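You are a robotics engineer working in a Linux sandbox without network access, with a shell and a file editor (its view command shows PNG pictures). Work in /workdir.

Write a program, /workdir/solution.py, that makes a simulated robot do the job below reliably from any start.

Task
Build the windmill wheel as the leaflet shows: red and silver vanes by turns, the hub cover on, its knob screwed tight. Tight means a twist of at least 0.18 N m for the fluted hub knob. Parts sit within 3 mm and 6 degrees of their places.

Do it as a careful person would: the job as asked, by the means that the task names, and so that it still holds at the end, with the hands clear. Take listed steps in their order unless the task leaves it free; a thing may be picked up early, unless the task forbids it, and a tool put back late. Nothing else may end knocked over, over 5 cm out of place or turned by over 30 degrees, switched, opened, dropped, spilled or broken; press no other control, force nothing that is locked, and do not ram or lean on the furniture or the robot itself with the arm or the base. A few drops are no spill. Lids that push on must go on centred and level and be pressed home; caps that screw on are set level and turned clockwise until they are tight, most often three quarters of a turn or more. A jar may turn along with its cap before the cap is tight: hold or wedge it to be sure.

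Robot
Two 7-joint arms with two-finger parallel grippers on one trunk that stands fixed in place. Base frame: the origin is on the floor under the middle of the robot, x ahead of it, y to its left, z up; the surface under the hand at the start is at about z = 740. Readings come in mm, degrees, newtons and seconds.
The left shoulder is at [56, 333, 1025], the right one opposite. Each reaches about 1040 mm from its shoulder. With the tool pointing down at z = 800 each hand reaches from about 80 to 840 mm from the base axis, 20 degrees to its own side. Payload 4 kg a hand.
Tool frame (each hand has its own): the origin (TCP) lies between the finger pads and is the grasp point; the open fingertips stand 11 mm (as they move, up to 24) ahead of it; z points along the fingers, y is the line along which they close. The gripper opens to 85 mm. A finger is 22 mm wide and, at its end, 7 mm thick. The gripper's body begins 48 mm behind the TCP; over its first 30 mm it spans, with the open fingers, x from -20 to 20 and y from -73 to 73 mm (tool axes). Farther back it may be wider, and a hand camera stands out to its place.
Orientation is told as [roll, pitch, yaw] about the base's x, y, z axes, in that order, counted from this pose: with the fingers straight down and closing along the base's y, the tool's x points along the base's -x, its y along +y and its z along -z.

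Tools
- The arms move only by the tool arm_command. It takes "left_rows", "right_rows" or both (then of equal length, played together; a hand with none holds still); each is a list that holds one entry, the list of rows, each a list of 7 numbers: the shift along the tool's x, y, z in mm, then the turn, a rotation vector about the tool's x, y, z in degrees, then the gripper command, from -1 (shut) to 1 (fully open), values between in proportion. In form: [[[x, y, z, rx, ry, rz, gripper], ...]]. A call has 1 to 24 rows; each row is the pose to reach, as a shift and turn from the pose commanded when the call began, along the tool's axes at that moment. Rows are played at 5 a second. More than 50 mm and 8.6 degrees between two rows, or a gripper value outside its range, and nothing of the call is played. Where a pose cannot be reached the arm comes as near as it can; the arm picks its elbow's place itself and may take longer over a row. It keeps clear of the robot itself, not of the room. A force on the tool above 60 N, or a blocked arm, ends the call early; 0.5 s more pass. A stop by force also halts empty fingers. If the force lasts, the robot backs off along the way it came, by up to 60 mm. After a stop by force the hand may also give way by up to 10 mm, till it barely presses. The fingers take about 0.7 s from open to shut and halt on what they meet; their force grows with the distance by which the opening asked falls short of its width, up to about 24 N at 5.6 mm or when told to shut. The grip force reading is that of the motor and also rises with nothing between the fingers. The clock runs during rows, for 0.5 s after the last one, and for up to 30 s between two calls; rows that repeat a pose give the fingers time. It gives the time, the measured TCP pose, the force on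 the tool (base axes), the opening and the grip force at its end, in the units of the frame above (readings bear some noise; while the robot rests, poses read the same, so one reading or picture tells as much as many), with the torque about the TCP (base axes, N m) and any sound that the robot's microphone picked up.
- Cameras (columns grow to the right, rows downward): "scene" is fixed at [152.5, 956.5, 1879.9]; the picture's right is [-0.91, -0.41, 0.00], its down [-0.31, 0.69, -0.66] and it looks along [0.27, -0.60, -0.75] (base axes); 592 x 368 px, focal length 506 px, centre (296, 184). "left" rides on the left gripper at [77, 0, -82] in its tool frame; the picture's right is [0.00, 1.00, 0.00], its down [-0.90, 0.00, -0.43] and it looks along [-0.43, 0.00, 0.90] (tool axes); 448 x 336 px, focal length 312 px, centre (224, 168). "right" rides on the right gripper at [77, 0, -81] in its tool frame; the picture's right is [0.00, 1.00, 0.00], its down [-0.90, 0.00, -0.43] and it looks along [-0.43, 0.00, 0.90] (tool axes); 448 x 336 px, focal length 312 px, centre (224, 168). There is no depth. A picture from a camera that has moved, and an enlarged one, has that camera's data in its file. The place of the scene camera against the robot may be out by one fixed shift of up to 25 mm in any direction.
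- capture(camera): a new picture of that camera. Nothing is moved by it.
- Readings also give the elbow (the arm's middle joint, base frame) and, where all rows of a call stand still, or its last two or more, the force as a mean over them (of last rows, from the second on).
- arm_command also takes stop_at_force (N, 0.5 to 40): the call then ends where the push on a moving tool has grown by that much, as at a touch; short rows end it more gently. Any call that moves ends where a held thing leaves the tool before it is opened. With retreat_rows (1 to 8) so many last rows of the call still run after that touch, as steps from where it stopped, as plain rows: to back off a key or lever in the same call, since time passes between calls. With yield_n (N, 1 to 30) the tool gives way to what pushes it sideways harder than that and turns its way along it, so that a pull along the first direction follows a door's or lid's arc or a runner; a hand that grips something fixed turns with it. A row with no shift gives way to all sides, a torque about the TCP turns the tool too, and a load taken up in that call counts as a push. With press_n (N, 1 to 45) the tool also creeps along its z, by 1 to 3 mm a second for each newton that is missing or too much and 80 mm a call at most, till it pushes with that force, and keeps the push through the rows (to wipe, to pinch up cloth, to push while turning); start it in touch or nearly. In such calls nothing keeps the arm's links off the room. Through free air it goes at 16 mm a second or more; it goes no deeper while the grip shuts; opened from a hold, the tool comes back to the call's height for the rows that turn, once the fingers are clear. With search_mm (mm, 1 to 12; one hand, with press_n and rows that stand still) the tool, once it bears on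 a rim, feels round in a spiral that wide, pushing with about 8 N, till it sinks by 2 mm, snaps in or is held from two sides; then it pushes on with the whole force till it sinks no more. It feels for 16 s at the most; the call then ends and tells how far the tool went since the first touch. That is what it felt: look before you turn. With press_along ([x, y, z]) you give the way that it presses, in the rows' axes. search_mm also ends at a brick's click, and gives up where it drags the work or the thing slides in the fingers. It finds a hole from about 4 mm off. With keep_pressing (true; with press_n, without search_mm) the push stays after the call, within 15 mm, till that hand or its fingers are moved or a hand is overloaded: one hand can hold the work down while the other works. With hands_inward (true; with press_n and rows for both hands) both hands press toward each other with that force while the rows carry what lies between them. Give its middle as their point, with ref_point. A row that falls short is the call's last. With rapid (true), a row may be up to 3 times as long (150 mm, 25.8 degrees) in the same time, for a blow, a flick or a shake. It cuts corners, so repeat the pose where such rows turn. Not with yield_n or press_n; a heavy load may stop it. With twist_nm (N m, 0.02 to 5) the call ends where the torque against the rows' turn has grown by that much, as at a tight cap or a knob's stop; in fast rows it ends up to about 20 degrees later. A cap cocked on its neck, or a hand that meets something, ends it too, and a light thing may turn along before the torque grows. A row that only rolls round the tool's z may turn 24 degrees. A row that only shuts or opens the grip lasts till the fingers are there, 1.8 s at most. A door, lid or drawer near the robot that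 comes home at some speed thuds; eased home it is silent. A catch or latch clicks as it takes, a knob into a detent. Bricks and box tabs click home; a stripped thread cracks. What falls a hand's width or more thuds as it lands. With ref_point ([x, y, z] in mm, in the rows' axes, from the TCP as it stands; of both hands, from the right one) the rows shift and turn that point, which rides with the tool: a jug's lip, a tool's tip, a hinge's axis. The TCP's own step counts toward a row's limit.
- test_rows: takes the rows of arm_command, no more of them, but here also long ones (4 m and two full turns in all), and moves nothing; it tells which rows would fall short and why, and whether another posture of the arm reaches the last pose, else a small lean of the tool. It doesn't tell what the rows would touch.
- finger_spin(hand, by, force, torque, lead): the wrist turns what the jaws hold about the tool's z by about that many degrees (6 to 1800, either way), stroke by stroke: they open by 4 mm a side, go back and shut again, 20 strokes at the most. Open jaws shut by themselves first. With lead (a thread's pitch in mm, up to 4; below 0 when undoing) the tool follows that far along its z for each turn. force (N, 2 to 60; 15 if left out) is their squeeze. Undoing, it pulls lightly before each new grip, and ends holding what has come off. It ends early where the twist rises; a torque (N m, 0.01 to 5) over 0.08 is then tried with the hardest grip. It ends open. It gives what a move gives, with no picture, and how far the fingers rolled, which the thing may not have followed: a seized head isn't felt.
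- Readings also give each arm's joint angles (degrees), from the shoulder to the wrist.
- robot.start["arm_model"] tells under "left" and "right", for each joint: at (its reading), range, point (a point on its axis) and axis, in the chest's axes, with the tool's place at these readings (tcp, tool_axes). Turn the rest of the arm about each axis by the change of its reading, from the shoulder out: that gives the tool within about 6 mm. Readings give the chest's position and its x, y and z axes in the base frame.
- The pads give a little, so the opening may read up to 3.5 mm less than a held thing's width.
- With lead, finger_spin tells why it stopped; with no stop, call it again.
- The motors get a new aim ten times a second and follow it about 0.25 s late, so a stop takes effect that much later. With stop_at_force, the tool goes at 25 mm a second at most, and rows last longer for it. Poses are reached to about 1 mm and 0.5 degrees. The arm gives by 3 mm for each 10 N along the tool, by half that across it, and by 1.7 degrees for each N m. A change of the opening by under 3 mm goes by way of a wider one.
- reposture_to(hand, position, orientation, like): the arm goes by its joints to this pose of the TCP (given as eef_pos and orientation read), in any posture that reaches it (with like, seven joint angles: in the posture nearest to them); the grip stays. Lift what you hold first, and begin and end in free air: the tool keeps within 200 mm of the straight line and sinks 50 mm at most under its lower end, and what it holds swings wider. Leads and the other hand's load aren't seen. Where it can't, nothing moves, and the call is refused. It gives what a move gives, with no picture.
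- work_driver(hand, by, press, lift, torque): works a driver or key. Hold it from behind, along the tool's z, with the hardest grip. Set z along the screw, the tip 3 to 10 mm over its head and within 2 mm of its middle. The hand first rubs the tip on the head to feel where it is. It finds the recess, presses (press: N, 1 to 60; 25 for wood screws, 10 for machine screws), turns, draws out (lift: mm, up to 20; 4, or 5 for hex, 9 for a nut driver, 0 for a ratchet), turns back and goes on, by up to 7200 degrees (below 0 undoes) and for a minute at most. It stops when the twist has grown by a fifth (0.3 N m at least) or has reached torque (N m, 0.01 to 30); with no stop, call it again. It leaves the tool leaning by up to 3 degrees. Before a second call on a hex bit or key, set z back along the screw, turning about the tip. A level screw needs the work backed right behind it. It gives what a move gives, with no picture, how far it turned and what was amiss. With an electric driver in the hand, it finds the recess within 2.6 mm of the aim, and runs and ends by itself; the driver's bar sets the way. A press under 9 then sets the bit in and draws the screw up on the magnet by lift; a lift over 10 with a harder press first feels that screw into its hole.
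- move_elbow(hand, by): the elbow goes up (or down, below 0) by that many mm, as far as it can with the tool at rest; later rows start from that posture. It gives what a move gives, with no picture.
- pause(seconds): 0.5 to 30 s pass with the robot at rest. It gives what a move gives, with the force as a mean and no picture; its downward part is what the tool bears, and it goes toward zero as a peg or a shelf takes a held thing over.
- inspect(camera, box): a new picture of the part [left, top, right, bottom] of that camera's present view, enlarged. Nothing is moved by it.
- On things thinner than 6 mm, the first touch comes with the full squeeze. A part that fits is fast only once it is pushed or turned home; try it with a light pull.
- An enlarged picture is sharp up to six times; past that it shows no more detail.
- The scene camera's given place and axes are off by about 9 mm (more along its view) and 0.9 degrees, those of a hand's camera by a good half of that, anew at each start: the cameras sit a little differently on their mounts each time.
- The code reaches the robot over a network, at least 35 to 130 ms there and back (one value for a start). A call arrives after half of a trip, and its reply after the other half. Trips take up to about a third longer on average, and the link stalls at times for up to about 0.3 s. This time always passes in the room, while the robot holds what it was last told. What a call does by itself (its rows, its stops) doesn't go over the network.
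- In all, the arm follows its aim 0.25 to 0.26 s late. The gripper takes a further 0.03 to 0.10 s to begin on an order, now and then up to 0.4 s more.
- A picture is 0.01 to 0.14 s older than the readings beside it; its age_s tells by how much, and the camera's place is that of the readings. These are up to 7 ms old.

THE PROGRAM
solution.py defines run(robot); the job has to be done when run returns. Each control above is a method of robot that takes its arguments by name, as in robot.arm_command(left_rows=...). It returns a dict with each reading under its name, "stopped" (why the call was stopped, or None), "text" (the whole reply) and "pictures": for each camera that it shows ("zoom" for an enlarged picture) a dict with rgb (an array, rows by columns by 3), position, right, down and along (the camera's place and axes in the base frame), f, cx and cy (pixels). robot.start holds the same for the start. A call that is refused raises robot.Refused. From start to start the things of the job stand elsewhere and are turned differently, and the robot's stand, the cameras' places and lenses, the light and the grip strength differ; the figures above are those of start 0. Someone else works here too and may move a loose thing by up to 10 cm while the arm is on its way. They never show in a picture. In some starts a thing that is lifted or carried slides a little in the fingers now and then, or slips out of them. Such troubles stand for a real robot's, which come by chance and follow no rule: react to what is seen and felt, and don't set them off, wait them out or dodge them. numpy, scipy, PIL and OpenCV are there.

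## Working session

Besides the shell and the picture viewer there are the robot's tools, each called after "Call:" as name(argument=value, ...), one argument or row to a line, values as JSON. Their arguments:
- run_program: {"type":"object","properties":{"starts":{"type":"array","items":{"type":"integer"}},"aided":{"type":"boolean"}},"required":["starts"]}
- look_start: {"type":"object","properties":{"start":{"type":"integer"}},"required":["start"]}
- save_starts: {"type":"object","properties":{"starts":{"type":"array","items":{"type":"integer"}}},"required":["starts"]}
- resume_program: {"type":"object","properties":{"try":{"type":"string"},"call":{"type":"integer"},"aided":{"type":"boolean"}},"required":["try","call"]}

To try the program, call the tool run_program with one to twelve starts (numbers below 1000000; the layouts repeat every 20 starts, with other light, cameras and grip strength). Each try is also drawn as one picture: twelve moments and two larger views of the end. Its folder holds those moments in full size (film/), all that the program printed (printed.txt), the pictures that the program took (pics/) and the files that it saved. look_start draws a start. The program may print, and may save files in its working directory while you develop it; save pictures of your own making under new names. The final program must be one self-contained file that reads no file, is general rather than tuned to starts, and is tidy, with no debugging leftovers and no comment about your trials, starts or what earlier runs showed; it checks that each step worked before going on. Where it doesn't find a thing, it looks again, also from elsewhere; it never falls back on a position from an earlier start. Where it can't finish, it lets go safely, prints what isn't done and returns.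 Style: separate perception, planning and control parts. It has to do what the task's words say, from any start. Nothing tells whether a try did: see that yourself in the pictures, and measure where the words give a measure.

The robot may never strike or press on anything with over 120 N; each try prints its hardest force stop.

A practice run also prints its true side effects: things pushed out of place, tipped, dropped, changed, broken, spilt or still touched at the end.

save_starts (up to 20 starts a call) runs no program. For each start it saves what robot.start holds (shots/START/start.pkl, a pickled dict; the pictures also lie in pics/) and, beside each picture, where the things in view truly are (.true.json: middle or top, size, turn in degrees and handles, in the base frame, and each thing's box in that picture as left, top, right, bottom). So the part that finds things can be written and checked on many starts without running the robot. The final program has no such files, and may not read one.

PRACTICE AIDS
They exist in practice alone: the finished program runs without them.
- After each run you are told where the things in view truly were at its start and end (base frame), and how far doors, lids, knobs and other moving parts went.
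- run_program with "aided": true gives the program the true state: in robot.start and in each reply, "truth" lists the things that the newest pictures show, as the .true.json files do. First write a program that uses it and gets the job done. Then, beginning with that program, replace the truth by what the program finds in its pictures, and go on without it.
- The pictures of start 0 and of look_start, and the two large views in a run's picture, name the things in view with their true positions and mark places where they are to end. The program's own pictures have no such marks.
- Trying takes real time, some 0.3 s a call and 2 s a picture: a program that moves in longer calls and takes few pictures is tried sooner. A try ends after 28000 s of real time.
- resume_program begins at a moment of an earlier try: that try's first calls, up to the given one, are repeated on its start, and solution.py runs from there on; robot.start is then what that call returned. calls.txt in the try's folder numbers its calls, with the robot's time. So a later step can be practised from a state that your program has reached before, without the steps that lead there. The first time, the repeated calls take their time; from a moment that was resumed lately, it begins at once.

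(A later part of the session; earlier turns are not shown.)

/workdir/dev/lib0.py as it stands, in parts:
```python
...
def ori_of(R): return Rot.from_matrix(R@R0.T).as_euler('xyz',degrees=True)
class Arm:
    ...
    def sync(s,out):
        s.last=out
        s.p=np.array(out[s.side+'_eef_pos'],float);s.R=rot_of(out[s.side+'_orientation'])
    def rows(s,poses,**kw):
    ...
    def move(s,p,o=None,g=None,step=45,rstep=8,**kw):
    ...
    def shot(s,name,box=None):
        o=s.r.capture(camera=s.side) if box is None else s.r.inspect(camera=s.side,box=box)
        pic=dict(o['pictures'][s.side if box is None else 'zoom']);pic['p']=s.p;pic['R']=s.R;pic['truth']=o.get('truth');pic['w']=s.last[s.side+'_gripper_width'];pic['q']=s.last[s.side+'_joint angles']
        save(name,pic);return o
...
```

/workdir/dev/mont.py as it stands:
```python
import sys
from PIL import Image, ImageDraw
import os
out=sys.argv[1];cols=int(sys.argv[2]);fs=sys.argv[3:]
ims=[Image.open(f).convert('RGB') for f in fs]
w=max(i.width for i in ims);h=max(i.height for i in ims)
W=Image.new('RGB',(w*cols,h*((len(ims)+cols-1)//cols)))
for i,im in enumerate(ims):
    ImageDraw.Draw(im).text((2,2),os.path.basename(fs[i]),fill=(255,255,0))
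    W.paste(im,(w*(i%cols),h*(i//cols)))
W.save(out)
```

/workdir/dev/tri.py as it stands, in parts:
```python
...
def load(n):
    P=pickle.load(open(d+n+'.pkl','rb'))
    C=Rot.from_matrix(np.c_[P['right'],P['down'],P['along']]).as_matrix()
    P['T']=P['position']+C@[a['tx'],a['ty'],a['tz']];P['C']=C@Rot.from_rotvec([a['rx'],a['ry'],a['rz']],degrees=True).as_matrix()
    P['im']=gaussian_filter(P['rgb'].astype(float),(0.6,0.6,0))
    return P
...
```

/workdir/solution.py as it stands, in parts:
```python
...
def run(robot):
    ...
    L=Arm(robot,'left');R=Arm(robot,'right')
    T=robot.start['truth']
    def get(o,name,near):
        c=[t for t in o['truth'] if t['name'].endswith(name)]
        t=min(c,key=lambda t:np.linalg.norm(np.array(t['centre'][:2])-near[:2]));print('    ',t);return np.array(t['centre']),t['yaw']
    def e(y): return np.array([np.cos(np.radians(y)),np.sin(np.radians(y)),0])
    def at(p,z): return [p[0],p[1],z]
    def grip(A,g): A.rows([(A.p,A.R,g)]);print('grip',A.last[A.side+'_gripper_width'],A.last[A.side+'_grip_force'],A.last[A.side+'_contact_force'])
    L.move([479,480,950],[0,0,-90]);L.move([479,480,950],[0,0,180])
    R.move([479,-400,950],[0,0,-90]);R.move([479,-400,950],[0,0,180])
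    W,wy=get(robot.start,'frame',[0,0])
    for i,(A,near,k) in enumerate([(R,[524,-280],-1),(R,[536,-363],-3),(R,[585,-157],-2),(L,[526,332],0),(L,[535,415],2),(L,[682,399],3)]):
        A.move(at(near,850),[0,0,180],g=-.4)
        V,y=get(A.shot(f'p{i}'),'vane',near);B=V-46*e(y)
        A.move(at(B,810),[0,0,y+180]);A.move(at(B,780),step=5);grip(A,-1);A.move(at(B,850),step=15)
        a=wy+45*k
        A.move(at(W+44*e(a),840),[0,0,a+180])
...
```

View /workdir/v/a.png

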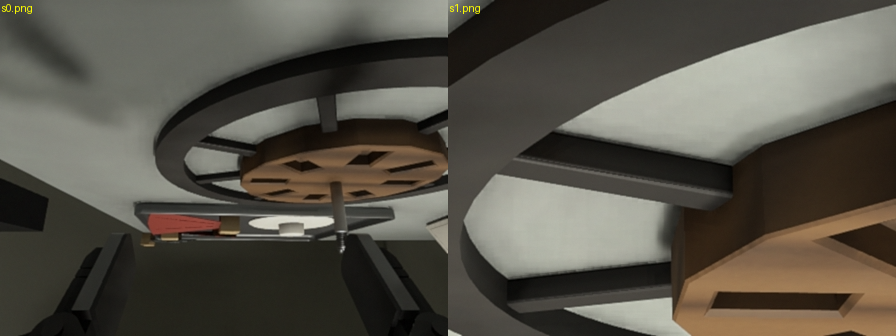

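```bash
cd /workdir; sed -i 's/L.move(\[479,480,950\],\[0,0,-90\])/L.move([479,480,950],[0,0,90])/' solution.py
```

```text
(no output)
```

Call:
run_program(
  starts=[4],
  aided=true,
)

```text
start 4: the program ran to its end; ended at 232 s after 140 calls; force stops 0; side effects: none; picture: runs/006_start4/film.png
truly, at the start (base frame, mm): windmill wheel frame middle [579.0, 61.0, 771.0], turned -16.0 degrees; silver windmill vane middle [529.0, 535.0, 756.0], turned 92.0 degrees; red windmill vane middle [526.0, 332.0, 756.0], turned -6.0 degrees; silver windmill vane middle [535.0, 415.0, 756.0], turned -6.0 degrees; red windmill vane middle [585.0, -157.0, 756.0], turned 3.0 degrees; silver windmill vane middle [691.0, 482.0, 756.0], turned -6.0 degrees; red windmill vane middle [682.0, 399.0, 756.0], turned -6.0 degrees; silver windmill vane middle [536.0, -363.0, 756.0], turned 8.0 degrees; red windmill vane middle [524.0, -280.0, 756.0], turned 8.0 degrees; windmill hub cover middle [687.0, -280.0, 754.0], turned 132.0 degrees; fluted hub knob middle [644.0, 311.0, 756.0], turned -117.0 degrees; windmill vane tray middle [613.0, 407.0, 747.0], turned -96.0 degrees; windmill parts tray middle [602.0, -269.0, 747.0], turned -82.0 degrees
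truly, at the end (base frame, mm): windmill wheel frame middle [576.0, 63.0, 771.0], turned -16.0 degrees; silver windmill vane middle [529.0, 535.0, 756.0], turned 92.0 degrees; red windmill vane middle [662.0, 38.0, 760.0], turned -16.0 degrees; silver windmill vane middle [600.0, 149.0, 760.0], turned 75.0 degrees; red windmill vane middle [552.0, -24.0, 760.0], turned -106.0 degrees; silver windmill vane middle [691.0, 482.0, 756.0], turned -6.0 degrees; red windmill vane middle [532.0, 141.0, 760.0], turned 119.0 degrees; silver windmill vane middle [498.0, 19.0, 760.0], turned -151.0 degrees; red windmill vane middle [620.0, -15.0, 760.0], turned -61.0 degrees; windmill hub cover middle [576.0, 63.0, 782.0], turned 132.0 degrees; fluted hub knob middle [528.0, 73.0, 792.0], turned 154.0 degrees; windmill parts tray middle [602.0, -269.0, 747.0], turned -82.0 degrees; windmill leaflet middle [948.0, 100.0, 873.0], turned -90.0 degrees; windmill vane tray middle [613.0, 407.0, 747.0], turned -96.0 degrees
3.0, 771.0], 'size': [246.0, 246.0, 63.0], 'yaw': -16.0, 'tilt': 0, 'foot_top_z': [740.0, 803.0]}
['time: 225.2', 'left_eef_pos: [576.4, 64.9, 842.8]', 'left_orientation: [-0.3, -0.1, -0.3]', 'left_contact_force: [-0.2, -0.2, 0.1]', 'left_mean force: [0.19, 0.19, 0.05]', 'left_torque: [-0.01, 0.03, 0.02]', 'left_gripper_width: 0.0', 'left_grip_force: 25.3', 'left_joint angles: [9.7, 52.4, -35.5, 72.3, 30.5, 64.3, 132.9]', 'left_elbow: [389.3, 280.8, 1287.0]', 'fingers rolled: 0.0', 'strokes: 0', 'stopped: the jaws are shut, and hold nothing']
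     {'name': 'fluted hub knob', 'centre': [528.0, 73.0, 792.0], 'size': [32.0, 32.0, 24.0], 'yaw': 154.0, 'tilt': 60, 'foot_top_z': [768.0, 816.0]}
     {'name': 'windmill wheel frame', 'centre': [576.0, 63.0, 771.0], 'size': [246.0, 246.0, 63.0], 'yaw': -16.0, 'tilt': 0, 'foot_top_z': [740.0, 803.0]}
['time: 227.6', 'left_eef_pos: [576.4, 64.9, 842.8]', 'left_orientation: [-0.3, -0.1, -0.3]', 'left_contact_force: [0.0, -0.4, -0.2]', 'left_mean force: [0.13, 0.0, 0.0]', 'left_torque: [0.02, 0.02, 0.01]', 'left_gripper_width: 0.0', 'left_grip_force: 24.6', 'left_joint angles: [9.7, 52.4, -35.5, 72.3, 30.5, 64.3, 132.9]', 'left_elbow: [389.3, 280.8, 1287.0]', 'fingers rolled: 0.0', 'strokes: 0', 'stopped: the jaws are shut, and hold nothing']
     {'name': 'fluted hub knob', 'centre': [528.0, 73.0, 792.0], 'size': [32.0, 32.0, 24.0], 'yaw': 154.0, 'tilt': 60, 'foot_top_z': [768.0, 816.0]}
     {'name': 'windmill wheel frame', 'centre': [576.0, 63.0, 771.0], 'size': [246.0, 246.0, 63.0], 'yaw': -16.0, 'tilt': 0, 'foot_top_z': [740.0, 803.0]}
['time: 230.0', 'left_eef_pos: [576.4, 64.9, 842.8]', 'left_orientation: [-0.3, -0.1, -0.3]', 'left_contact_force: [-1.1, 0.3, -0.1]', 'left_mean force: [0.12, -0.03, 0.2]', 'left_torque: [-0.04, -0.01, 0.02]', 'left_gripper_width: 0.0', 'left_grip_force: 25.2', 'left_joint angles: [9.7, 52.4, -35.5, 72.3, 30.5, 64.3, 132.9]', 'left_elbow: [389.3, 280.8, 1287.0]', 'fingers rolled: 0.0', 'strokes: 0', 'stopped: the jaws are shut, and hold nothing']
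     {'name': 'fluted hub knob', 'centre': [528.0, 73.0, 792.0], 'size': [32.0, 32.0, 24.0], 'yaw': 154.0, 'tilt': 60, 'foot_top_z': [768.0, 816.0]}
     {'name': 'windmill wheel frame', 'centre': [576.0, 63.0, 771.0], 'size': [246.0, 246.0, 63.0], 'yaw': -16.0, 'tilt': 0, 'foot_top_z': [740.0, 803.0]}
left move [576.4  64.9 880. ] None err [-0.1 -0.1  1.1] [0. 0. 0.] [9.5, 49.9, -36.7, 69.9, 29.1, 69.0, 134.0] [-0.3, -0.9, 1.1] 0.0 231.4
```

```bash
cd /workdir; d=$(ls -d runs/* | tail -1); sed -e "s/'size': \[[^]]*\], //; s/'name': //; s/stopped stopped in.*\[\"//" $d/printed.txt | grep -v "move \[.* \(850\|900\|950\|810\)\.  *\]" | grep -v "move \[.* \(850\|900\|950\|810\)\.\]"| sed -E 's/\[-?[0-9.]+(, -?[0-9.]+){6}\]//' | sed -n '/hub cover/,$p' | cut -c1-600 | head -42; python3 dev/mont.py v/a.png 4 $d/[hld][2].png $d/h5.png $d/c?.png $d/k*.png $d/s3.png
```

```text
     {'windmill hub cover', 'centre': [687.0, -280.0, 754.0], 'yaw': 132.0, 'tilt': 0, 'foot_top_z': [744.0, 764.0]}
right move [ 687. -280.  774.] None err [-0.1 -0.4 -1.4] [0. 0. 0.]  [-0.2, -0.3, 0.1] 51.0 163.2
grip 33.5 30.5 [0.2, -0.8, 0.3]
     {'windmill wheel frame', 'centre': [576.0, 62.0, 771.0], 'yaw': -16.0, 'tilt': 0, 'foot_top_z': [740.0, 803.0]}
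     {'windmill hub cover', 'centre': [579.0, 62.0, 830.0], 'yaw': 132.0, 'tilt': 0, 'foot_top_z': [820.0, 840.0]}
right move [576.1  61.  838. ] [0, 0, 180] err [-1.5  0.8  1.3] [-0.   0.2  0.4]  [-0.3, -1.1, -0.7] 33.5 170.3
   stopped in row 15 (right hand): the force on the tool changed by as much as was asked; the commanded pose now lies on the row's line, as far along as the tool got"]
right move [576.1  61.  795. ] None err [-0.9  1.  24.1] [ 0.1 -0.1 -0.2]  [0.3, 0.5, 0.7] 33.5 173.9
[575.2  62.  819.1]
grip 50.6 0.1 [0.0, 0.1, -0.9]
right move [576.1  61.  860. ] None err [ 0.7 -0.7 -0.9] [0. 0. 0.]  [-0.1, 0.1, 0.0] 50.6 176.2
     {'windmill wheel frame', 'centre': [576.0, 62.0, 771.0], 'yaw': -16.0, 'tilt': 0, 'foot_top_z': [740.0, 803.0]}
     {'windmill hub cover', 'centre': [575.0, 62.0, 800.0], 'yaw': 132.0, 'tilt': 0, 'foot_top_z': [790.0, 810.0]}
     {'fluted hub knob', 'centre': [644.0, 311.0, 756.0], 'yaw': -117.0, 'tilt': 0, 'foot_top_z': [744.0, 768.0]}
left move [644. 311. 778.] None err [ 0.   0.9 -0.4] [0. 0. 0.]  [0.2, -0.9, -0.3] 50.8 191.1
grip 32.1 30.4 [0.9, -0.8, 1.0]
left move [576.  62. 855.] [0, 0, 180] err [ 1.6  0.7 -0.4] [-0.   0.1  0.2]  [-0.2, 0.9, -0.3] 32.1 195.8
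     {'windmill wheel frame', 'centre': [576.0, 62.0, 771.0], 'yaw': -16.0, 'tilt': 0, 'foot_top_z': [740.0, 803.0]}
     {'fluted hub knob', 'centre': [578.0, 61.0, 834.0], 'yaw': -117.0, 'tilt': 1, 'foot_top_z': [821.0, 846.0]}
left move [575.6  63.7 842. ] [0, 0, 180] err [ 0.4 -0.9  1.6] [-0.1  0.1  0.1]  [-0.8, -0.5, 2.6] 32.1 197.5
   stopped in row 5 (left hand): the force on the tool changed by as much as was asked; the commanded pose now lies on the row's line, as far along as the tool got"]
left move [575.6  63.7 825. ] None err [ 0.3 -0.9 18.6] [-0.   0.1 -0. ]  [-0.6, 0.3, 1.5] 32.1 199.3
[575.9  62.8 843.6]
     {'fluted hub knob', 'centre': [576.0, 63.0, 822.0], 'yaw': -117.0, 'tilt': 0, 'foot_top_z': [810.0, 834.0]}
['time: 222.2', 'left_eef_pos: [576.4, 65.0, 842.7]', 'left_orientation: [-0.3, -0.1, -0.3]', 'left_contact_force: [-0.9, 0.7, -0.5]', 'left_mean force: [0.15, -0.26, 0.06]', 'left_torque: [-0.03, 0.0, 0.0]', 'left_gripper_width: 47.3', 'left_grip_force: 0.1', 'left_joint angles: ', 'left_elbow: [389.3, 280.8, 1287.0]', 'fingers rolled: 360.0', 'strokes: 3']
     {'fluted hub knob', 'centre': [528.0, 73.0, 792.0], 'yaw': 154.0, 'tilt': 60, 'foot_top_z': [768.0, 816.0]}
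     {'windmill wheel frame', 'centre': [576.0, 63.0, 771.0], 'yaw': -16.0, 'tilt': 0, 'foot_top_z': [740.0, 803.0]}
['time: 225.2', 'left_eef_pos: [576.4, 64.9, 842.8]', 'left_orientation: [-0.3, -0.1, -0.3]', 'left_contact_force: [-0.2, -0.2, 0.1]', 'left_mean force: [0.19, 0.19, 0.05]', 'left_torque: [-0.01, 0.03, 0.02]', 'left_gripper_width: 0.0', 'left_grip_force: 25.3', 'left_joint angles: ', 'left_elbow: [389.3, 280.8, 1287.0]', 'fingers rolled: 0.0', 'strokes: 0', 'stopped: the jaws are shut, and hold nothing']
     {'fluted hub knob', 'centre': [528.0, 73.0, 792.0], 'yaw': 154.0, 'tilt': 60, 'foot_top_z': [768.0, 816.0]}
     {'windmill wheel frame', 'centre': [576.0, 63.0, 771.0], 'yaw': -16.0, 'tilt': 0, 'foot_top_z': [740.0, 803.0]}
['time: 227.6', 'left_eef_pos: [576.4, 64.9, 842.8]', 'left_orientation: [-0.3, -0.1, -0.3]', 'left_contact_force: [0.0, -0.4, -0.2]', 'left_mean force: [0.13, 0.0, 0.0]', 'left_torque: [0.02, 0.02, 0.01]', 'left_gripper_width: 0.0', 'left_grip_force: 24.6', 'left_joint angles: ', 'left_elbow: [389.3, 280.8, 1287.0]', 'fingers rolled: 0.0', 'strokes: 0', 'stopped: the jaws are shut, and hold nothing']
     {'fluted hub knob', 'centre': [528.0, 73.0, 792.0], 'yaw': 154.0, 'tilt': 60, 'foot_top_z': [768.0, 816.0]}
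     {'windmill wheel frame', 'centre': [576.0, 63.0, 771.0], 'yaw': -16.0, 'tilt': 0, 'foot_top_z': [740.0, 803.0]}
['time: 230.0', 'left_eef_pos: [576.4, 64.9, 842.8]', 'left_orientation: [-0.3, -0.1, -0.3]', 'left_contact_force: [-1.1, 0.3, -0.1]', 'left_mean force: [0.12, -0.03, 0.2]', 'left_torque: [-0.04, -0.01, 0.02]', 'left_gripper_width: 0.0', 'left_grip_force: 25.2', 'left_joint angles: ', 'left_elbow: [389.3, 280.8, 1287.0]', 'fingers rolled: 0.0', 'strokes: 0', 'stopped: the jaws are shut, and hold nothing']
     {'fluted hub knob', 'centre': [528.0, 73.0, 792.0], 'yaw': 154.0, 'tilt': 60, 'foot_top_z': [768.0, 816.0]}
     {'windmill wheel frame', 'centre': [576.0, 63.0, 771.0], 'yaw': -16.0, 'tilt': 0, 'foot_top_z': [740.0, 803.0]}
left move [576.4  64.9 880. ] None err [-0.1 -0.1  1.1] [0. 0. 0.]  [-0.3, -0.9, 1.1] 0.0 231.4
```

View /workdir/v/a.png

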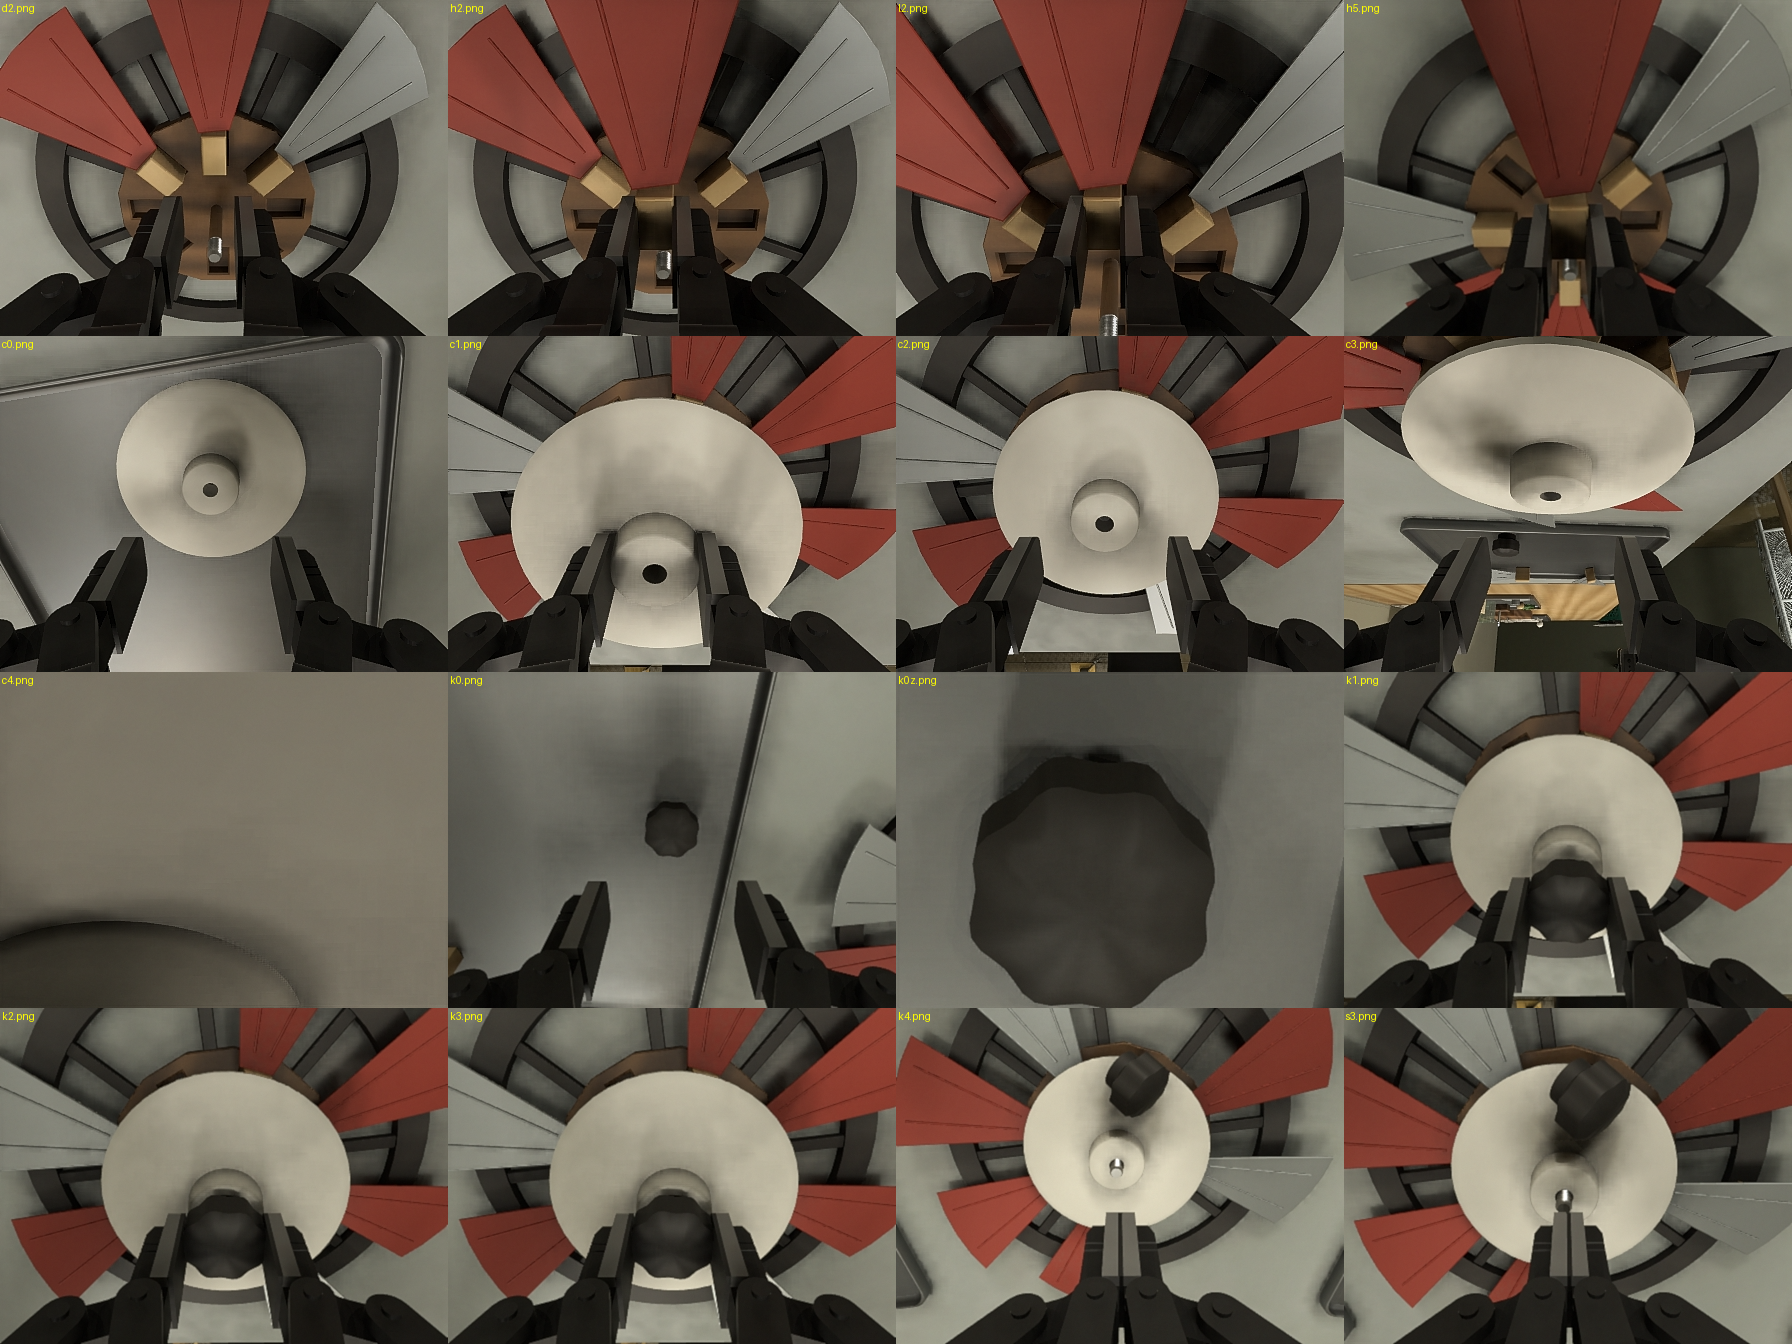

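```bash
cd /workdir; sed -n '100,135p' runs/006_start4/calls.txt | tr '\n' ';'; cat dev/lib0.py > solution.py; cat >> solution.py <<'E'
def run(robot):
    np.set_printoptions(precision=2,suppress=True)
    L=Arm(robot,'left');R=Arm(robot,'right');R.g=-1;L.g=-.5
    def get(o,name,near):
        c=[t for t in o['truth'] if t['name'].endswith(name)]
        t=min(c,key=lambda t:np.linalg.norm(np.array(t['centre'][:2])-near[:2]));print('    ',name,t['centre'],t['yaw'],t['tilt'],t['foot_top_z']);return np.array(t['centre']),t['yaw']
    def at(p,z): return [p[0],p[1],z]
    def show(A,o): print(A.p,ori_of(A.R),o.get(A.side+'_mean force',o[A.side+'_contact_force']),o[A.side+'_torque'],o[A.side+'_gripper_width'],o['time'],[l for l in o['text'].split('\n') if not l.startswith(('left_','right_','chest','time','left joints','right joints'))])
    def grip(A,g): A.rows([(A.p,A.R,g)]);print('grip',A.last[A.side+'_gripper_width'],A.last[A.side+'_grip_force'],A.last[A.side+'_contact_force'])
    def raw(A,rows,**k):
        o=robot.arm_command(**{A.side+'_rows':[[list(r)+[A.g] for r in rows]]},**k);A.sync(o);show(A,o);return o
    A=R
    o=A.shot('c1');W,wy=get(o,'frame',A.p);C,_=get(o,'cover',W)
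    for i in range(8):
        o=raw(A,[[0,0,3,0,0,0]]*4,stop_at_force=6);get(o,'cover',W)
    o=raw(A,[[0]*6]*10,press_n=10,search_mm=3);get(o,'cover',W);get(o,'frame',W)
    o=raw(A,[[0]*6]*10,press_n=10);get(o,'cover',W);get(o,'frame',W)
    grip(A,.2);A.move(at(A.p,860),step=15);o=A.shot('c2');W,wy=get(o,'frame',W);C,_=get(o,'cover',W)
    A.move(at(W+[0,-20,0],825),[0,-40,90]);A.shot('c3');A.shot('c4',[170,160,270,235])
    A.move([479,-400,900],[0,0,180])
    A=L
    A.move([644,311,850],[0,0,180],g=.2);C,_=get(A.shot('k0'),'knob',A.p)
    A.move(at(C,810),[0,0,180]);A.move(at(C,778),step=5);grip(A,-1);A.move(at(C,850),step=15)
    A.move(at(W,855),[0,0,180]);o=A.shot('k1');W,wy=get(o,'frame',W);C,_=get(o,'knob',W)
    P=A.p+W-C
    A.move(at(P,842),[0,0,180],step=5);A.shot('k2');o=A.move(at(P,825),step=1,stop_at_force=4);print(A.p);get(o,'knob',W)
    o=raw(A,[[0]*6]*5,press_n=5);get(o,'knob',W)
    for i in range(4):
        o=raw(A,[[0,0,0,0,0,8*k] for k in range(1,9)],press_n=5,twist_nm=.15);get(o,'knob',W);get(o,'frame',W)
    o=raw(A,[[0,0,-2,0,0,0]]*4);get(o,'knob',W);get(o,'frame',W)
    o=raw(A,[[0,0,2,0,0,0]]*4);get(o,'knob',W);get(o,'frame',W)
    for i in range(6):
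        o=robot.finger_spin(hand='left',by=360,force=20,torque=.25,lead=2);A.sync(o);show(A,o)
        get(o,'knob',W);get(o,'frame',W)
    A.g=.3
    A.move(at(A.p,880),step=15);A.shot('k4')
E
```

```text
100 157.5 s arm_command;101 159.5 s arm_command;102 159.7 s capture;103 160.8 s arm_command;104 163.2 s arm_command;105 164.4 s arm_command;106 166.5 s arm_command;107 168.7 s arm_command;108 168.8 s capture;109 170.3 s arm_command;110 173.9 s arm_command;111 174.9 s arm_command;112 176.2 s arm_command;113 176.3 s capture;114 180.4 s arm_command;115 180.5 s capture;116 180.8 s inspect;117 184.2 s arm_command;118 186.8 s arm_command;119 186.9 s capture;120 187.2 s inspect;121 188.3 s arm_command;122 191.1 s arm_command;123 192.3 s arm_command;124 194.0 s arm_command;125 195.8 s arm_command;126 196.0 s capture;127 197.5 s arm_command;128 197.6 s capture;129 199.3 s arm_command;130 199.4 s capture;131 222.2 s finger_spin;132 222.4 s capture;133 225.2 s finger_spin;134 225.4 s capture;135 227.6 s finger_spin;
```

Call:
resume_program(
  try="006_start4",
  call=109,
  aided=true,
)

```text
start 4: the program ran to its end; ended at 463 s after 44 calls; force stops 1, the hardest at 65 N; side effects: none; picture: runs/007_start4/film.png
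truly, at the start (base frame, mm): windmill wheel frame middle [579.0, 61.0, 771.0], turned -16.0 degrees; silver windmill vane middle [529.0, 535.0, 756.0], turned 92.0 degrees; red windmill vane middle [526.0, 332.0, 756.0], turned -6.0 degrees; silver windmill vane middle [535.0, 415.0, 756.0], turned -6.0 degrees; red windmill vane middle [585.0, -157.0, 756.0], turned 3.0 degrees; silver windmill vane middle [691.0, 482.0, 756.0], turned -6.0 degrees; red windmill vane middle [682.0, 399.0, 756.0], turned -6.0 degrees; silver windmill vane middle [536.0, -363.0, 756.0], turned 8.0 degrees; red windmill vane middle [524.0, -280.0, 756.0], turned 8.0 degrees; windmill hub cover middle [687.0, -280.0, 754.0], turned 132.0 degrees; fluted hub knob middle [644.0, 311.0, 756.0], turned -117.0 degrees; windmill vane tray middle [613.0, 407.0, 747.0], turned -96.0 degrees; windmill parts tray middle [602.0, -269.0, 747.0], turned -82.0 degrees
truly, at the end (base frame, mm): windmill wheel frame middle [565.0, 79.0, 771.0], turned 164.0 degrees; silver windmill vane middle [529.0, 535.0, 756.0], turned 92.0 degrees; red windmill vane middle [479.0, 104.0, 760.0], turned 164.0 degrees; silver windmill vane middle [541.0, -7.0, 760.0], turned -106.0 degrees; red windmill vane middle [590.0, 166.0, 760.0], turned 74.0 degrees; silver windmill vane middle [691.0, 482.0, 756.0], turned -6.0 degrees; red windmill vane middle [609.0, 1.0, 760.0], turned -61.0 degrees; silver windmill vane middle [644.0, 123.0, 760.0], turned 29.0 degrees; red windmill vane middle [522.0, 158.0, 760.0], turned 119.0 degrees; windmill hub cover middle [565.0, 80.0, 782.0], turned -68.0 degrees; fluted hub knob middle [565.0, 79.0, 804.0], turned 12.0 degrees; windmill parts tray middle [602.0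, -269.0, 747.0], turned -82.0 degrees; windmill vane tray middle [613.0, 407.0, 747.0], turned -96.0 degrees; windmill leaflet middle [948.0, 100.0, 873.0], turned -90.0 degrees
op); the commanded pose is now the measured one']
     knob [558.0, 70.0, 811.0] 10.0 0 [799.0, 823.0]
     frame [558.0, 70.0, 771.0] -15.0 0 [740.0, 803.0]
[556.1  72.9 816.5] [ -2.5   4.4 -64.3] [-0.68, -0.26, -1.51] [0.03, -0.17, -0.03] 30.9 226.8 ['stops so far: 1, the hardest at 65 N']
     knob [558.0, 69.0, 811.0] 9.0 0 [799.0, 823.0]
     frame [558.0, 69.0, 772.0] -15.0 0 [740.0, 803.0]
[556.3  72.8 816.4] [ -2.5   4.4 -64.2] [-0.69, -0.62, -0.87] [0.06, -0.19, -0.01] 30.9 228.3 ['stops so far: 1, the hardest at 65 N']
     knob [558.0, 69.0, 811.0] 9.0 0 [799.0, 823.0]
     frame [558.0, 69.0, 771.0] -15.0 0 [740.0, 803.0]
[559.1  73.5 816.5] [  2.7  -4.5 115.6] [0.03, -0.02, 0.2] [0.0, 0.0, 0.0] 45.6 274.9 ['stops so far: 1, the hardest at 65 N', 'fingers rolled: 360.0', 'strokes: 4']
     knob [560.0, 72.0, 809.0] 7.0 0 [797.0, 821.0]
     frame [560.0, 72.0, 771.0] -34.0 0 [740.0, 803.0]
[559.2  74.7 816.3] [  2.8  -4.5 116.1] [-0.12, 0.08, 0.26] [-0.03, -0.01, 0.0] 45.6 312.1 ['stops so far: 1, the hardest at 65 N', 'fingers rolled: 360.0', 'strokes: 4']
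     knob [560.0, 75.0, 808.0] 8.0 0 [796.0, 820.0]
     frame [560.0, 75.0, 771.0] -39.0 0 [740.0, 803.0]
[561.1  74.5 817.5] [  2.6  -4.6 115.9] [-0.09, -0.08, 0.1] [0.01, -0.01, 0.0] 45.6 349.2 ['stops so far: 1, the hardest at 65 N', 'fingers rolled: 360.0', 'strokes: 4']
     knob [561.0, 75.0, 807.0] 7.0 0 [795.0, 819.0]
     frame [561.0, 75.0, 771.0] -45.0 0 [740.0, 803.0]
[561.5  75.3 815.9] [  2.7  -4.7 115.8] [-0.12, -0.03, -0.1] [0.0, 0.02, 0.01] 45.6 384.8 ['stops so far: 1, the hardest at 65 N', 'fingers rolled: 360.0', 'strokes: 4']
     knob [561.0, 75.0, 806.0] 7.0 0 [794.0, 818.0]
     frame [561.0, 75.0, 771.0] -49.0 0 [740.0, 803.0]
[563.7  77.9 816. ] [  2.6  -4.6 115.8] [0.02, -0.12, 0.24] [-0.02, 0.02, 0.01] 45.6 422.8 ['stops so far: 1, the hardest at 65 N', 'fingers rolled: 360.0', 'strokes: 4']
     knob [563.0, 79.0, 804.0] 8.0 0 [792.0, 816.0]
     frame [563.0, 79.0, 771.0] -66.0 0 [740.0, 803.0]
[565.8  80.2 816.3] [  2.8  -4.4 116.1] [-0.06, 0.02, -0.28] [-0.01, 0.0, 0.01] 45.6 461.2 ['stops so far: 1, the hardest at 65 N', 'fingers rolled: 360.0', 'strokes: 4']
     knob [565.0, 79.0, 804.0] 12.0 0 [792.0, 816.0]
     frame [565.0, 79.0, 771.0] 164.0 0 [740.0, 803.0]
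   stopped None ['stops so far: 1, the hardest at 65 N']
left move [565.8  80.2 880. ] None err [-0.6 -1.  -0.6] [0. 0. 0.] [20.8, 47.2, -11.8, 67.2, 9.3, 71.8, 31.2] [0.8, -0.3, -0.3] 55.4 463.0
```

```bash
cd /workdir; d=$(ls -d runs/* | tail -1); cat $d/printed.txt | grep -v " move " | sed 's/the commanded pose now.*//' | cut -c1-330 | head -90; python3 dev/mont.py v/a.png 3 $d/c[34].png $d/k4.png
```

```text
     frame [576.0, 62.0, 771.0] -16.0 0 [740.0, 803.0]
     cover [575.0, 62.0, 819.0] 132.0 0 [809.0, 830.0]
[574.7  61.9 836.1] [  -0.1   -0.1 -179.8] [0.01, 0.0, -0.58] [0.02, 0.0, 0.02] 33.6 172.0 []
     cover [575.0, 62.0, 817.0] 132.0 0 [807.0, 827.0]
[574.1  61.3 833.5] [  -0.1   -0.1 -179.8] [-0.12, 0.01, -0.55] [0.0, 0.01, -0.01] 33.6 173.4 []
     cover [574.0, 61.0, 814.0] 132.0 0 [804.0, 825.0]
[574.2  62.2 830.2] [   0.     0.  -179.8] [1.11, 0.18, -0.7] [-0.01, -0.02, 0.03] 33.6 175.7 []
     cover [574.0, 62.0, 811.0] 132.0 0 [801.0, 822.0]
[574.4  62.  827.1] [  -0.1   -0.1 -179.8] [0.75, 0.16, -0.69] [0.01, -0.01, -0.02] 33.6 177.1 []
     cover [574.0, 62.0, 808.0] 132.0 0 [798.0, 818.0]
[574.2  62.  824.1] [  -0.1   -0.1 -179.8] [0.59, 0.01, -0.31] [0.03, -0.01, 0.0] 33.6 178.6 []
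     cover [574.0, 62.0, 805.0] 132.0 0 [795.0, 815.0]
[574.3  62.5 821. ] [  -0.1   -0.1 -179.8] [0.25, -0.15, -0.91] [-0.03, -0.01, 0.0] 33.6 180.0 []
     cover [574.0, 62.0, 802.0] 132.0 0 [792.0, 812.0]
[574.4  62.3 819.1] [  -0.1   -0.1 -179.8] [0.46, -0.12, 0.08] [0.01, 0.01, -0.03] 33.6 181.5 []
     cover [574.0, 62.0, 800.0] 132.0 0 [790.0, 810.0]
[574.5  62.4 819. ] [  -0.1    0.  -179.8] [-1.31, -0.89, 4.26] [-0.03, 0.04, -0.02] 33.6 182.9 []
     cover [574.0, 62.0, 800.0] 132.0 0 [790.0, 810.0]
[574.4  61.8 801.2] [  -0.1    0.  -179.8] [-0.55, -0.36, 4.1] [-0.05, 0.03, 0.02] 33.6 185.7 ['the right tool went since the first touch: [0.0, -0.2, -18.0]', 'stopped in row 10 (right hand): it sank and bears again, or is held from two sides; the commanded pose is now the measured one']
     cover [574.0, 62.0, 782.0] 132.0 0 [772.0, 792.0]
     frame [575.0, 62.0, 771.0] -16.0 0 [740.0, 803.0]
[575.   62.6 801. ] [  -0.2    0.2 -179.8] [-2.49, -1.82, 8.73] [-0.08, 0.02, -0.03] 33.6 188.4 []
     cover [575.0, 63.0, 782.0] 133.0 0 [772.0, 792.0]
     frame [575.0, 62.0, 771.0] -16.0 0 [740.0, 803.0]
grip 51.7 0.1 [0.0, 0.0, -1.1]
     frame [575.0, 62.0, 771.0] -16.0 0 [740.0, 803.0]
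     cover [575.0, 63.0, 782.0] 133.0 0 [772.0, 792.0]
     knob [644.0, 311.0, 756.0] -117.0 0 [744.0, 768.0]
grip 32.0 31.0 [0.0, -0.2, 0.4]
     frame [575.0, 62.0, 771.0] -16.0 0 [740.0, 803.0]
     knob [578.0, 63.0, 833.0] -117.0 0 [820.0, 845.0]
   stopped stopped in row 14 (left hand): the force on the tool changed by as much as was asked; 
[573.3  61.3 832.7]
     knob [574.0, 61.0, 811.0] -117.0 0 [799.0, 823.0]
[573.3  61.3 832.7] [  0.   0. 180.] [0.13, 1.02, 4.12] [0.04, 0.06, 0.01] 32.0 215.8 []
     knob [574.0, 61.0, 811.0] -117.0 0 [799.0, 823.0]
[573.9  62.3 832.4] [ -0.2  -0.2 116.6] [-0.9, 3.0, 4.3] [-0.01, -0.03, 0.01] 32.0 218.2 []
     knob [574.0, 61.0, 811.0] 180.0 0 [799.0, 823.0]
     frame [574.0, 61.0, 771.0] -16.0 0 [740.0, 803.0]
[574.5  61.7 832. ] [-0.2 -0.1 52.4] [1.1, 2.6, 4.4] [0.09, -0.04, 0.02] 32.0 220.6 []
     knob [574.0, 61.0, 811.0] 115.0 0 [799.0, 823.0]
     frame [574.0, 61.0, 771.0] -16.0 0 [740.0, 803.0]
[574.   60.3 831.7] [  0.   -0.3 -11.8] [0.4, -0.8, 4.6] [-0.14, -0.05, 0.04] 32.0 223.0 []
     knob [573.0, 60.0, 811.0] 51.0 0 [799.0, 823.0]
     frame [573.0, 60.0, 771.0] -16.0 0 [740.0, 803.0]
[556.4  73.2 816.4] [ -2.5   4.4 -64.2] [1.8, 0.9, 3.5] [0.08, -0.16, -0.02] 30.9 225.3 ['left hand out of reach, approached as far as the arm can: row 7 (row 7: joint 7 at its end (1 is at the shoulder); short by 0.0 mm and 1.0 degrees)', 'stops so far: 1, the hardest at 65 N', 'stopped in row 8 (left hand): the force on the to
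     knob [558.0, 70.0, 811.0] 10.0 0 [799.0, 823.0]
     frame [558.0, 70.0, 771.0] -15.0 0 [740.0, 803.0]
[556.1  72.9 816.5] [ -2.5   4.4 -64.3] [-0.68, -0.26, -1.51] [0.03, -0.17, -0.03] 30.9 226.8 ['stops so far: 1, the hardest at 65 N']
     knob [558.0, 69.0, 811.0] 9.0 0 [799.0, 823.0]
     frame [558.0, 69.0, 772.0] -15.0 0 [740.0, 803.0]
[556.3  72.8 816.4] [ -2.5   4.4 -64.2] [-0.69, -0.62, -0.87] [0.06, -0.19, -0.01] 30.9 228.3 ['stops so far: 1, the hardest at 65 N']
     knob [558.0, 69.0, 811.0] 9.0 0 [799.0, 823.0]
     frame [558.0, 69.0, 771.0] -15.0 0 [740.0, 803.0]
[559.1  73.5 816.5] [  2.7  -4.5 115.6] [0.03, -0.02, 0.2] [0.0, 0.0, 0.0] 45.6 274.9 ['stops so far: 1, the hardest at 65 N', 'fingers rolled: 360.0', 'strokes: 4']
     knob [560.0, 72.0, 809.0] 7.0 0 [797.0, 821.0]
     frame [560.0, 72.0, 771.0] -34.0 0 [740.0, 803.0]
[559.2  74.7 816.3] [  2.8  -4.5 116.1] [-0.12, 0.08, 0.26] [-0.03, -0.01, 0.0] 45.6 312.1 ['stops so far: 1, the hardest at 65 N', 'fingers rolled: 360.0', 'strokes: 4']
     knob [560.0, 75.0, 808.0] 8.0 0 [796.0, 820.0]
     frame [560.0, 75.0, 771.0] -39.0 0 [740.0, 803.0]
[561.1  74.5 817.5] [  2.6  -4.6 115.9] [-0.09, -0.08, 0.1] [0.01, -0.01, 0.0] 45.6 349.2 ['stops so far: 1, the hardest at 65 N', 'fingers rolled: 360.0', 'strokes: 4']
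     knob [561.0, 75.0, 807.0] 7.0 0 [795.0, 819.0]
     frame [561.0, 75.0, 771.0] -45.0 0 [740.0, 803.0]
[561.5  75.3 815.9] [  2.7  -4.7 115.8] [-0.12, -0.03, -0.1] [0.0, 0.02, 0.01] 45.6 384.8 ['stops so far: 1, the hardest at 65 N', 'fingers rolled: 360.0', 'strokes: 4']
     knob [561.0, 75.0, 806.0] 7.0 0 [794.0, 818.0]
     frame [561.0, 75.0, 771.0] -49.0 0 [740.0, 803.0]
[563.7  77.9 816. ] [  2.6  -4.6 115.8] [0.02, -0.12, 0.24] [-0.02, 0.02, 0.01] 45.6 422.8 ['stops so far: 1, the hardest at 65 N', 'fingers rolled: 360.0', 'strokes: 4']
     knob [563.0, 79.0, 804.0] 8.0 0 [792.0, 816.0]
     frame [563.0, 79.0, 771.0] -66.0 0 [740.0, 803.0]
[565.8  80.2 816.3] [  2.8  -4.4 116.1] [-0.06, 0.02, -0.28] [-0.01, 0.0, 0.01] 45.6 461.2 ['stops so far: 1, the hardest at 65 N', 'fingers rolled: 360.0', 'strokes: 4']
     knob [565.0, 79.0, 804.0] 12.0 0 [792.0, 816.0]
     frame [565.0, 79.0, 771.0] 164.0 0 [740.0, 803.0]
   stopped None ['stops so far: 1, the hardest at 65 N']
```

View /workdir/v/a.png

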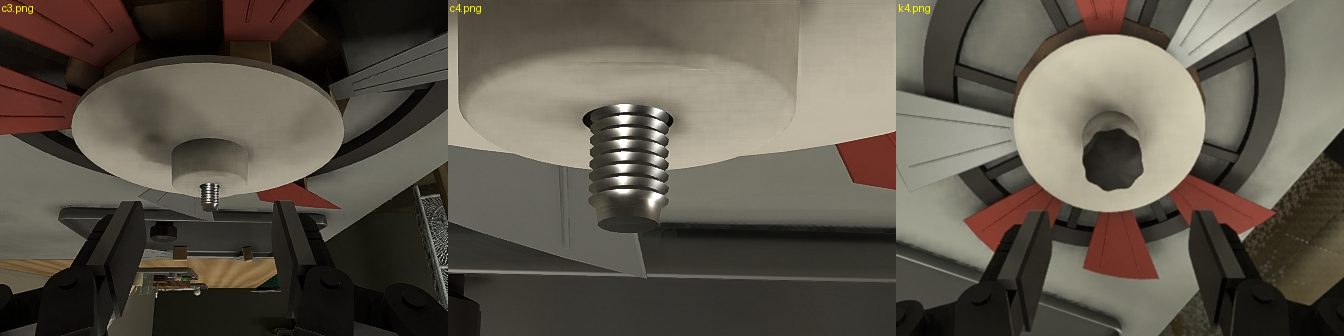

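```bash
cd /workdir; mkdir -p src
cat > src/1_geometry.py <<'E'
"""Builds the windmill wheel: silver vanes, red vanes, hub cover, knob.

The file has six parts: geometry, part models, perception, planning, control
and the job itself. Units are mm, degrees, N and N m; poses are 4 x 4 matrices
in the base frame.
"""
import itertools
from collections import namedtuple
from dataclasses import dataclass
from functools import cached_property

import cv2
import numpy as np
from scipy.ndimage import map_coordinates
from scipy.optimize import least_squares, linear_sum_assignment
from scipy.spatial.transform import Rotation

# =============================================================================
# Geometry
# =============================================================================

X, Y, Z = np.eye(3)
inv = np.linalg.inv
norm = np.linalg.norm


def make_pose(position=(0, 0, 0), axes=np.eye(3)):
    pose = np.eye(4)
    pose[:3, :3], pose[:3, 3] = axes, position
    return pose


def shift(x, y, z):
    return make_pose((x, y, z))


def turn(vector):
    """The rotation about the origin that a rotation vector gives."""
    return make_pose(axes=Rotation.from_rotvec(vector, degrees=True).as_matrix())


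def turn_about(point, vector):
    return shift(*point) @ turn(vector) @ shift(*-np.asarray(point))


def level_pose(position, yaw=0.0):
    return shift(*position) @ turn(yaw * Z)


def raised(pose, height):
    return shift(0, 0, height) @ pose


def place(pose):
    return pose[:3, 3].copy()


def apply(pose, points):
    return np.asarray(points, float) @ pose[:3, :3].T + pose[:3, 3]


def unit(vectors):
    return vectors / (norm(vectors, axis=-1, keepdims=True) + 1e-12)


def heading(angle):
    """Level unit vectors at these angles from the x axis."""
    angle = np.radians(angle)
    return np.stack([np.cos(angle), np.sin(angle), np.zeros_like(angle)], -1)


def bearing(vector):
    return np.degrees(np.arctan2(vector[1], vector[0]))


def wrap(angle, period=360.0):
    return (angle + period / 2) % period - period / 2


def angle_between(a, b):
    return np.degrees(np.arccos(np.clip(unit(a) @ unit(b), -1, 1)))


def swing(a, b):
    """The shortest rotation vector that takes direction a to direction b."""
    return unit(np.cross(a, b)) * angle_between(a, b)


def rotation_vector(pose):
    return Rotation.from_matrix(pose[:3, :3]).as_rotvec(degrees=True)


def yaw_of(pose):
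    return bearing(pose[:3, 0])


def tilt_of(pose):
    return angle_between(pose[:3, 2], Z)


def distance(a, b):
    return norm(place(a) - place(b))


def level_distance(a, b):
    return norm(a[:2, 3] - b[:2, 3])


def turn_between(a, b):
    return norm(rotation_vector(inv(a) @ b))


def blend(a, b, share):
    axes = a @ turn(share * rotation_vector(inv(a) @ b))
    return make_pose(place(a) + share * (place(b) - place(a)), axes[:3, :3])


def grid(xs, ys, zs):
    return np.stack(np.meshgrid(xs, ys, zs, indexing="ij"), -1).reshape(-1, 3).astype(float)


E
cat > dev/leaf.py <<'E'
exec(open('src/1_geometry.py').read())
import pickle
P=pickle.load(open('runs/002_start4/leaf.pkl','rb'))
from PIL import Image
im=np.array(Image.open('v/leaf.png'))
H=cv2.getPerspectiveTransform(np.float32([[82,147],[1199,144],[1225,948],[32,960]]),np.float32([[0,0],[1260,0],[1260,891],[0,891]]))
o=cv2.warpPerspective(im,H,(1260,891))
for x in range(0,1260,150): cv2.putText(o,str(x//3),(x,885),0,.5,(255,255,0));cv2.line(o,(x,860),(x,890),(255,255,0))
cv2.imwrite('v/a.png',o[...,::-1])
E
python3 dev/leaf.py
```

```text
(no output)
```

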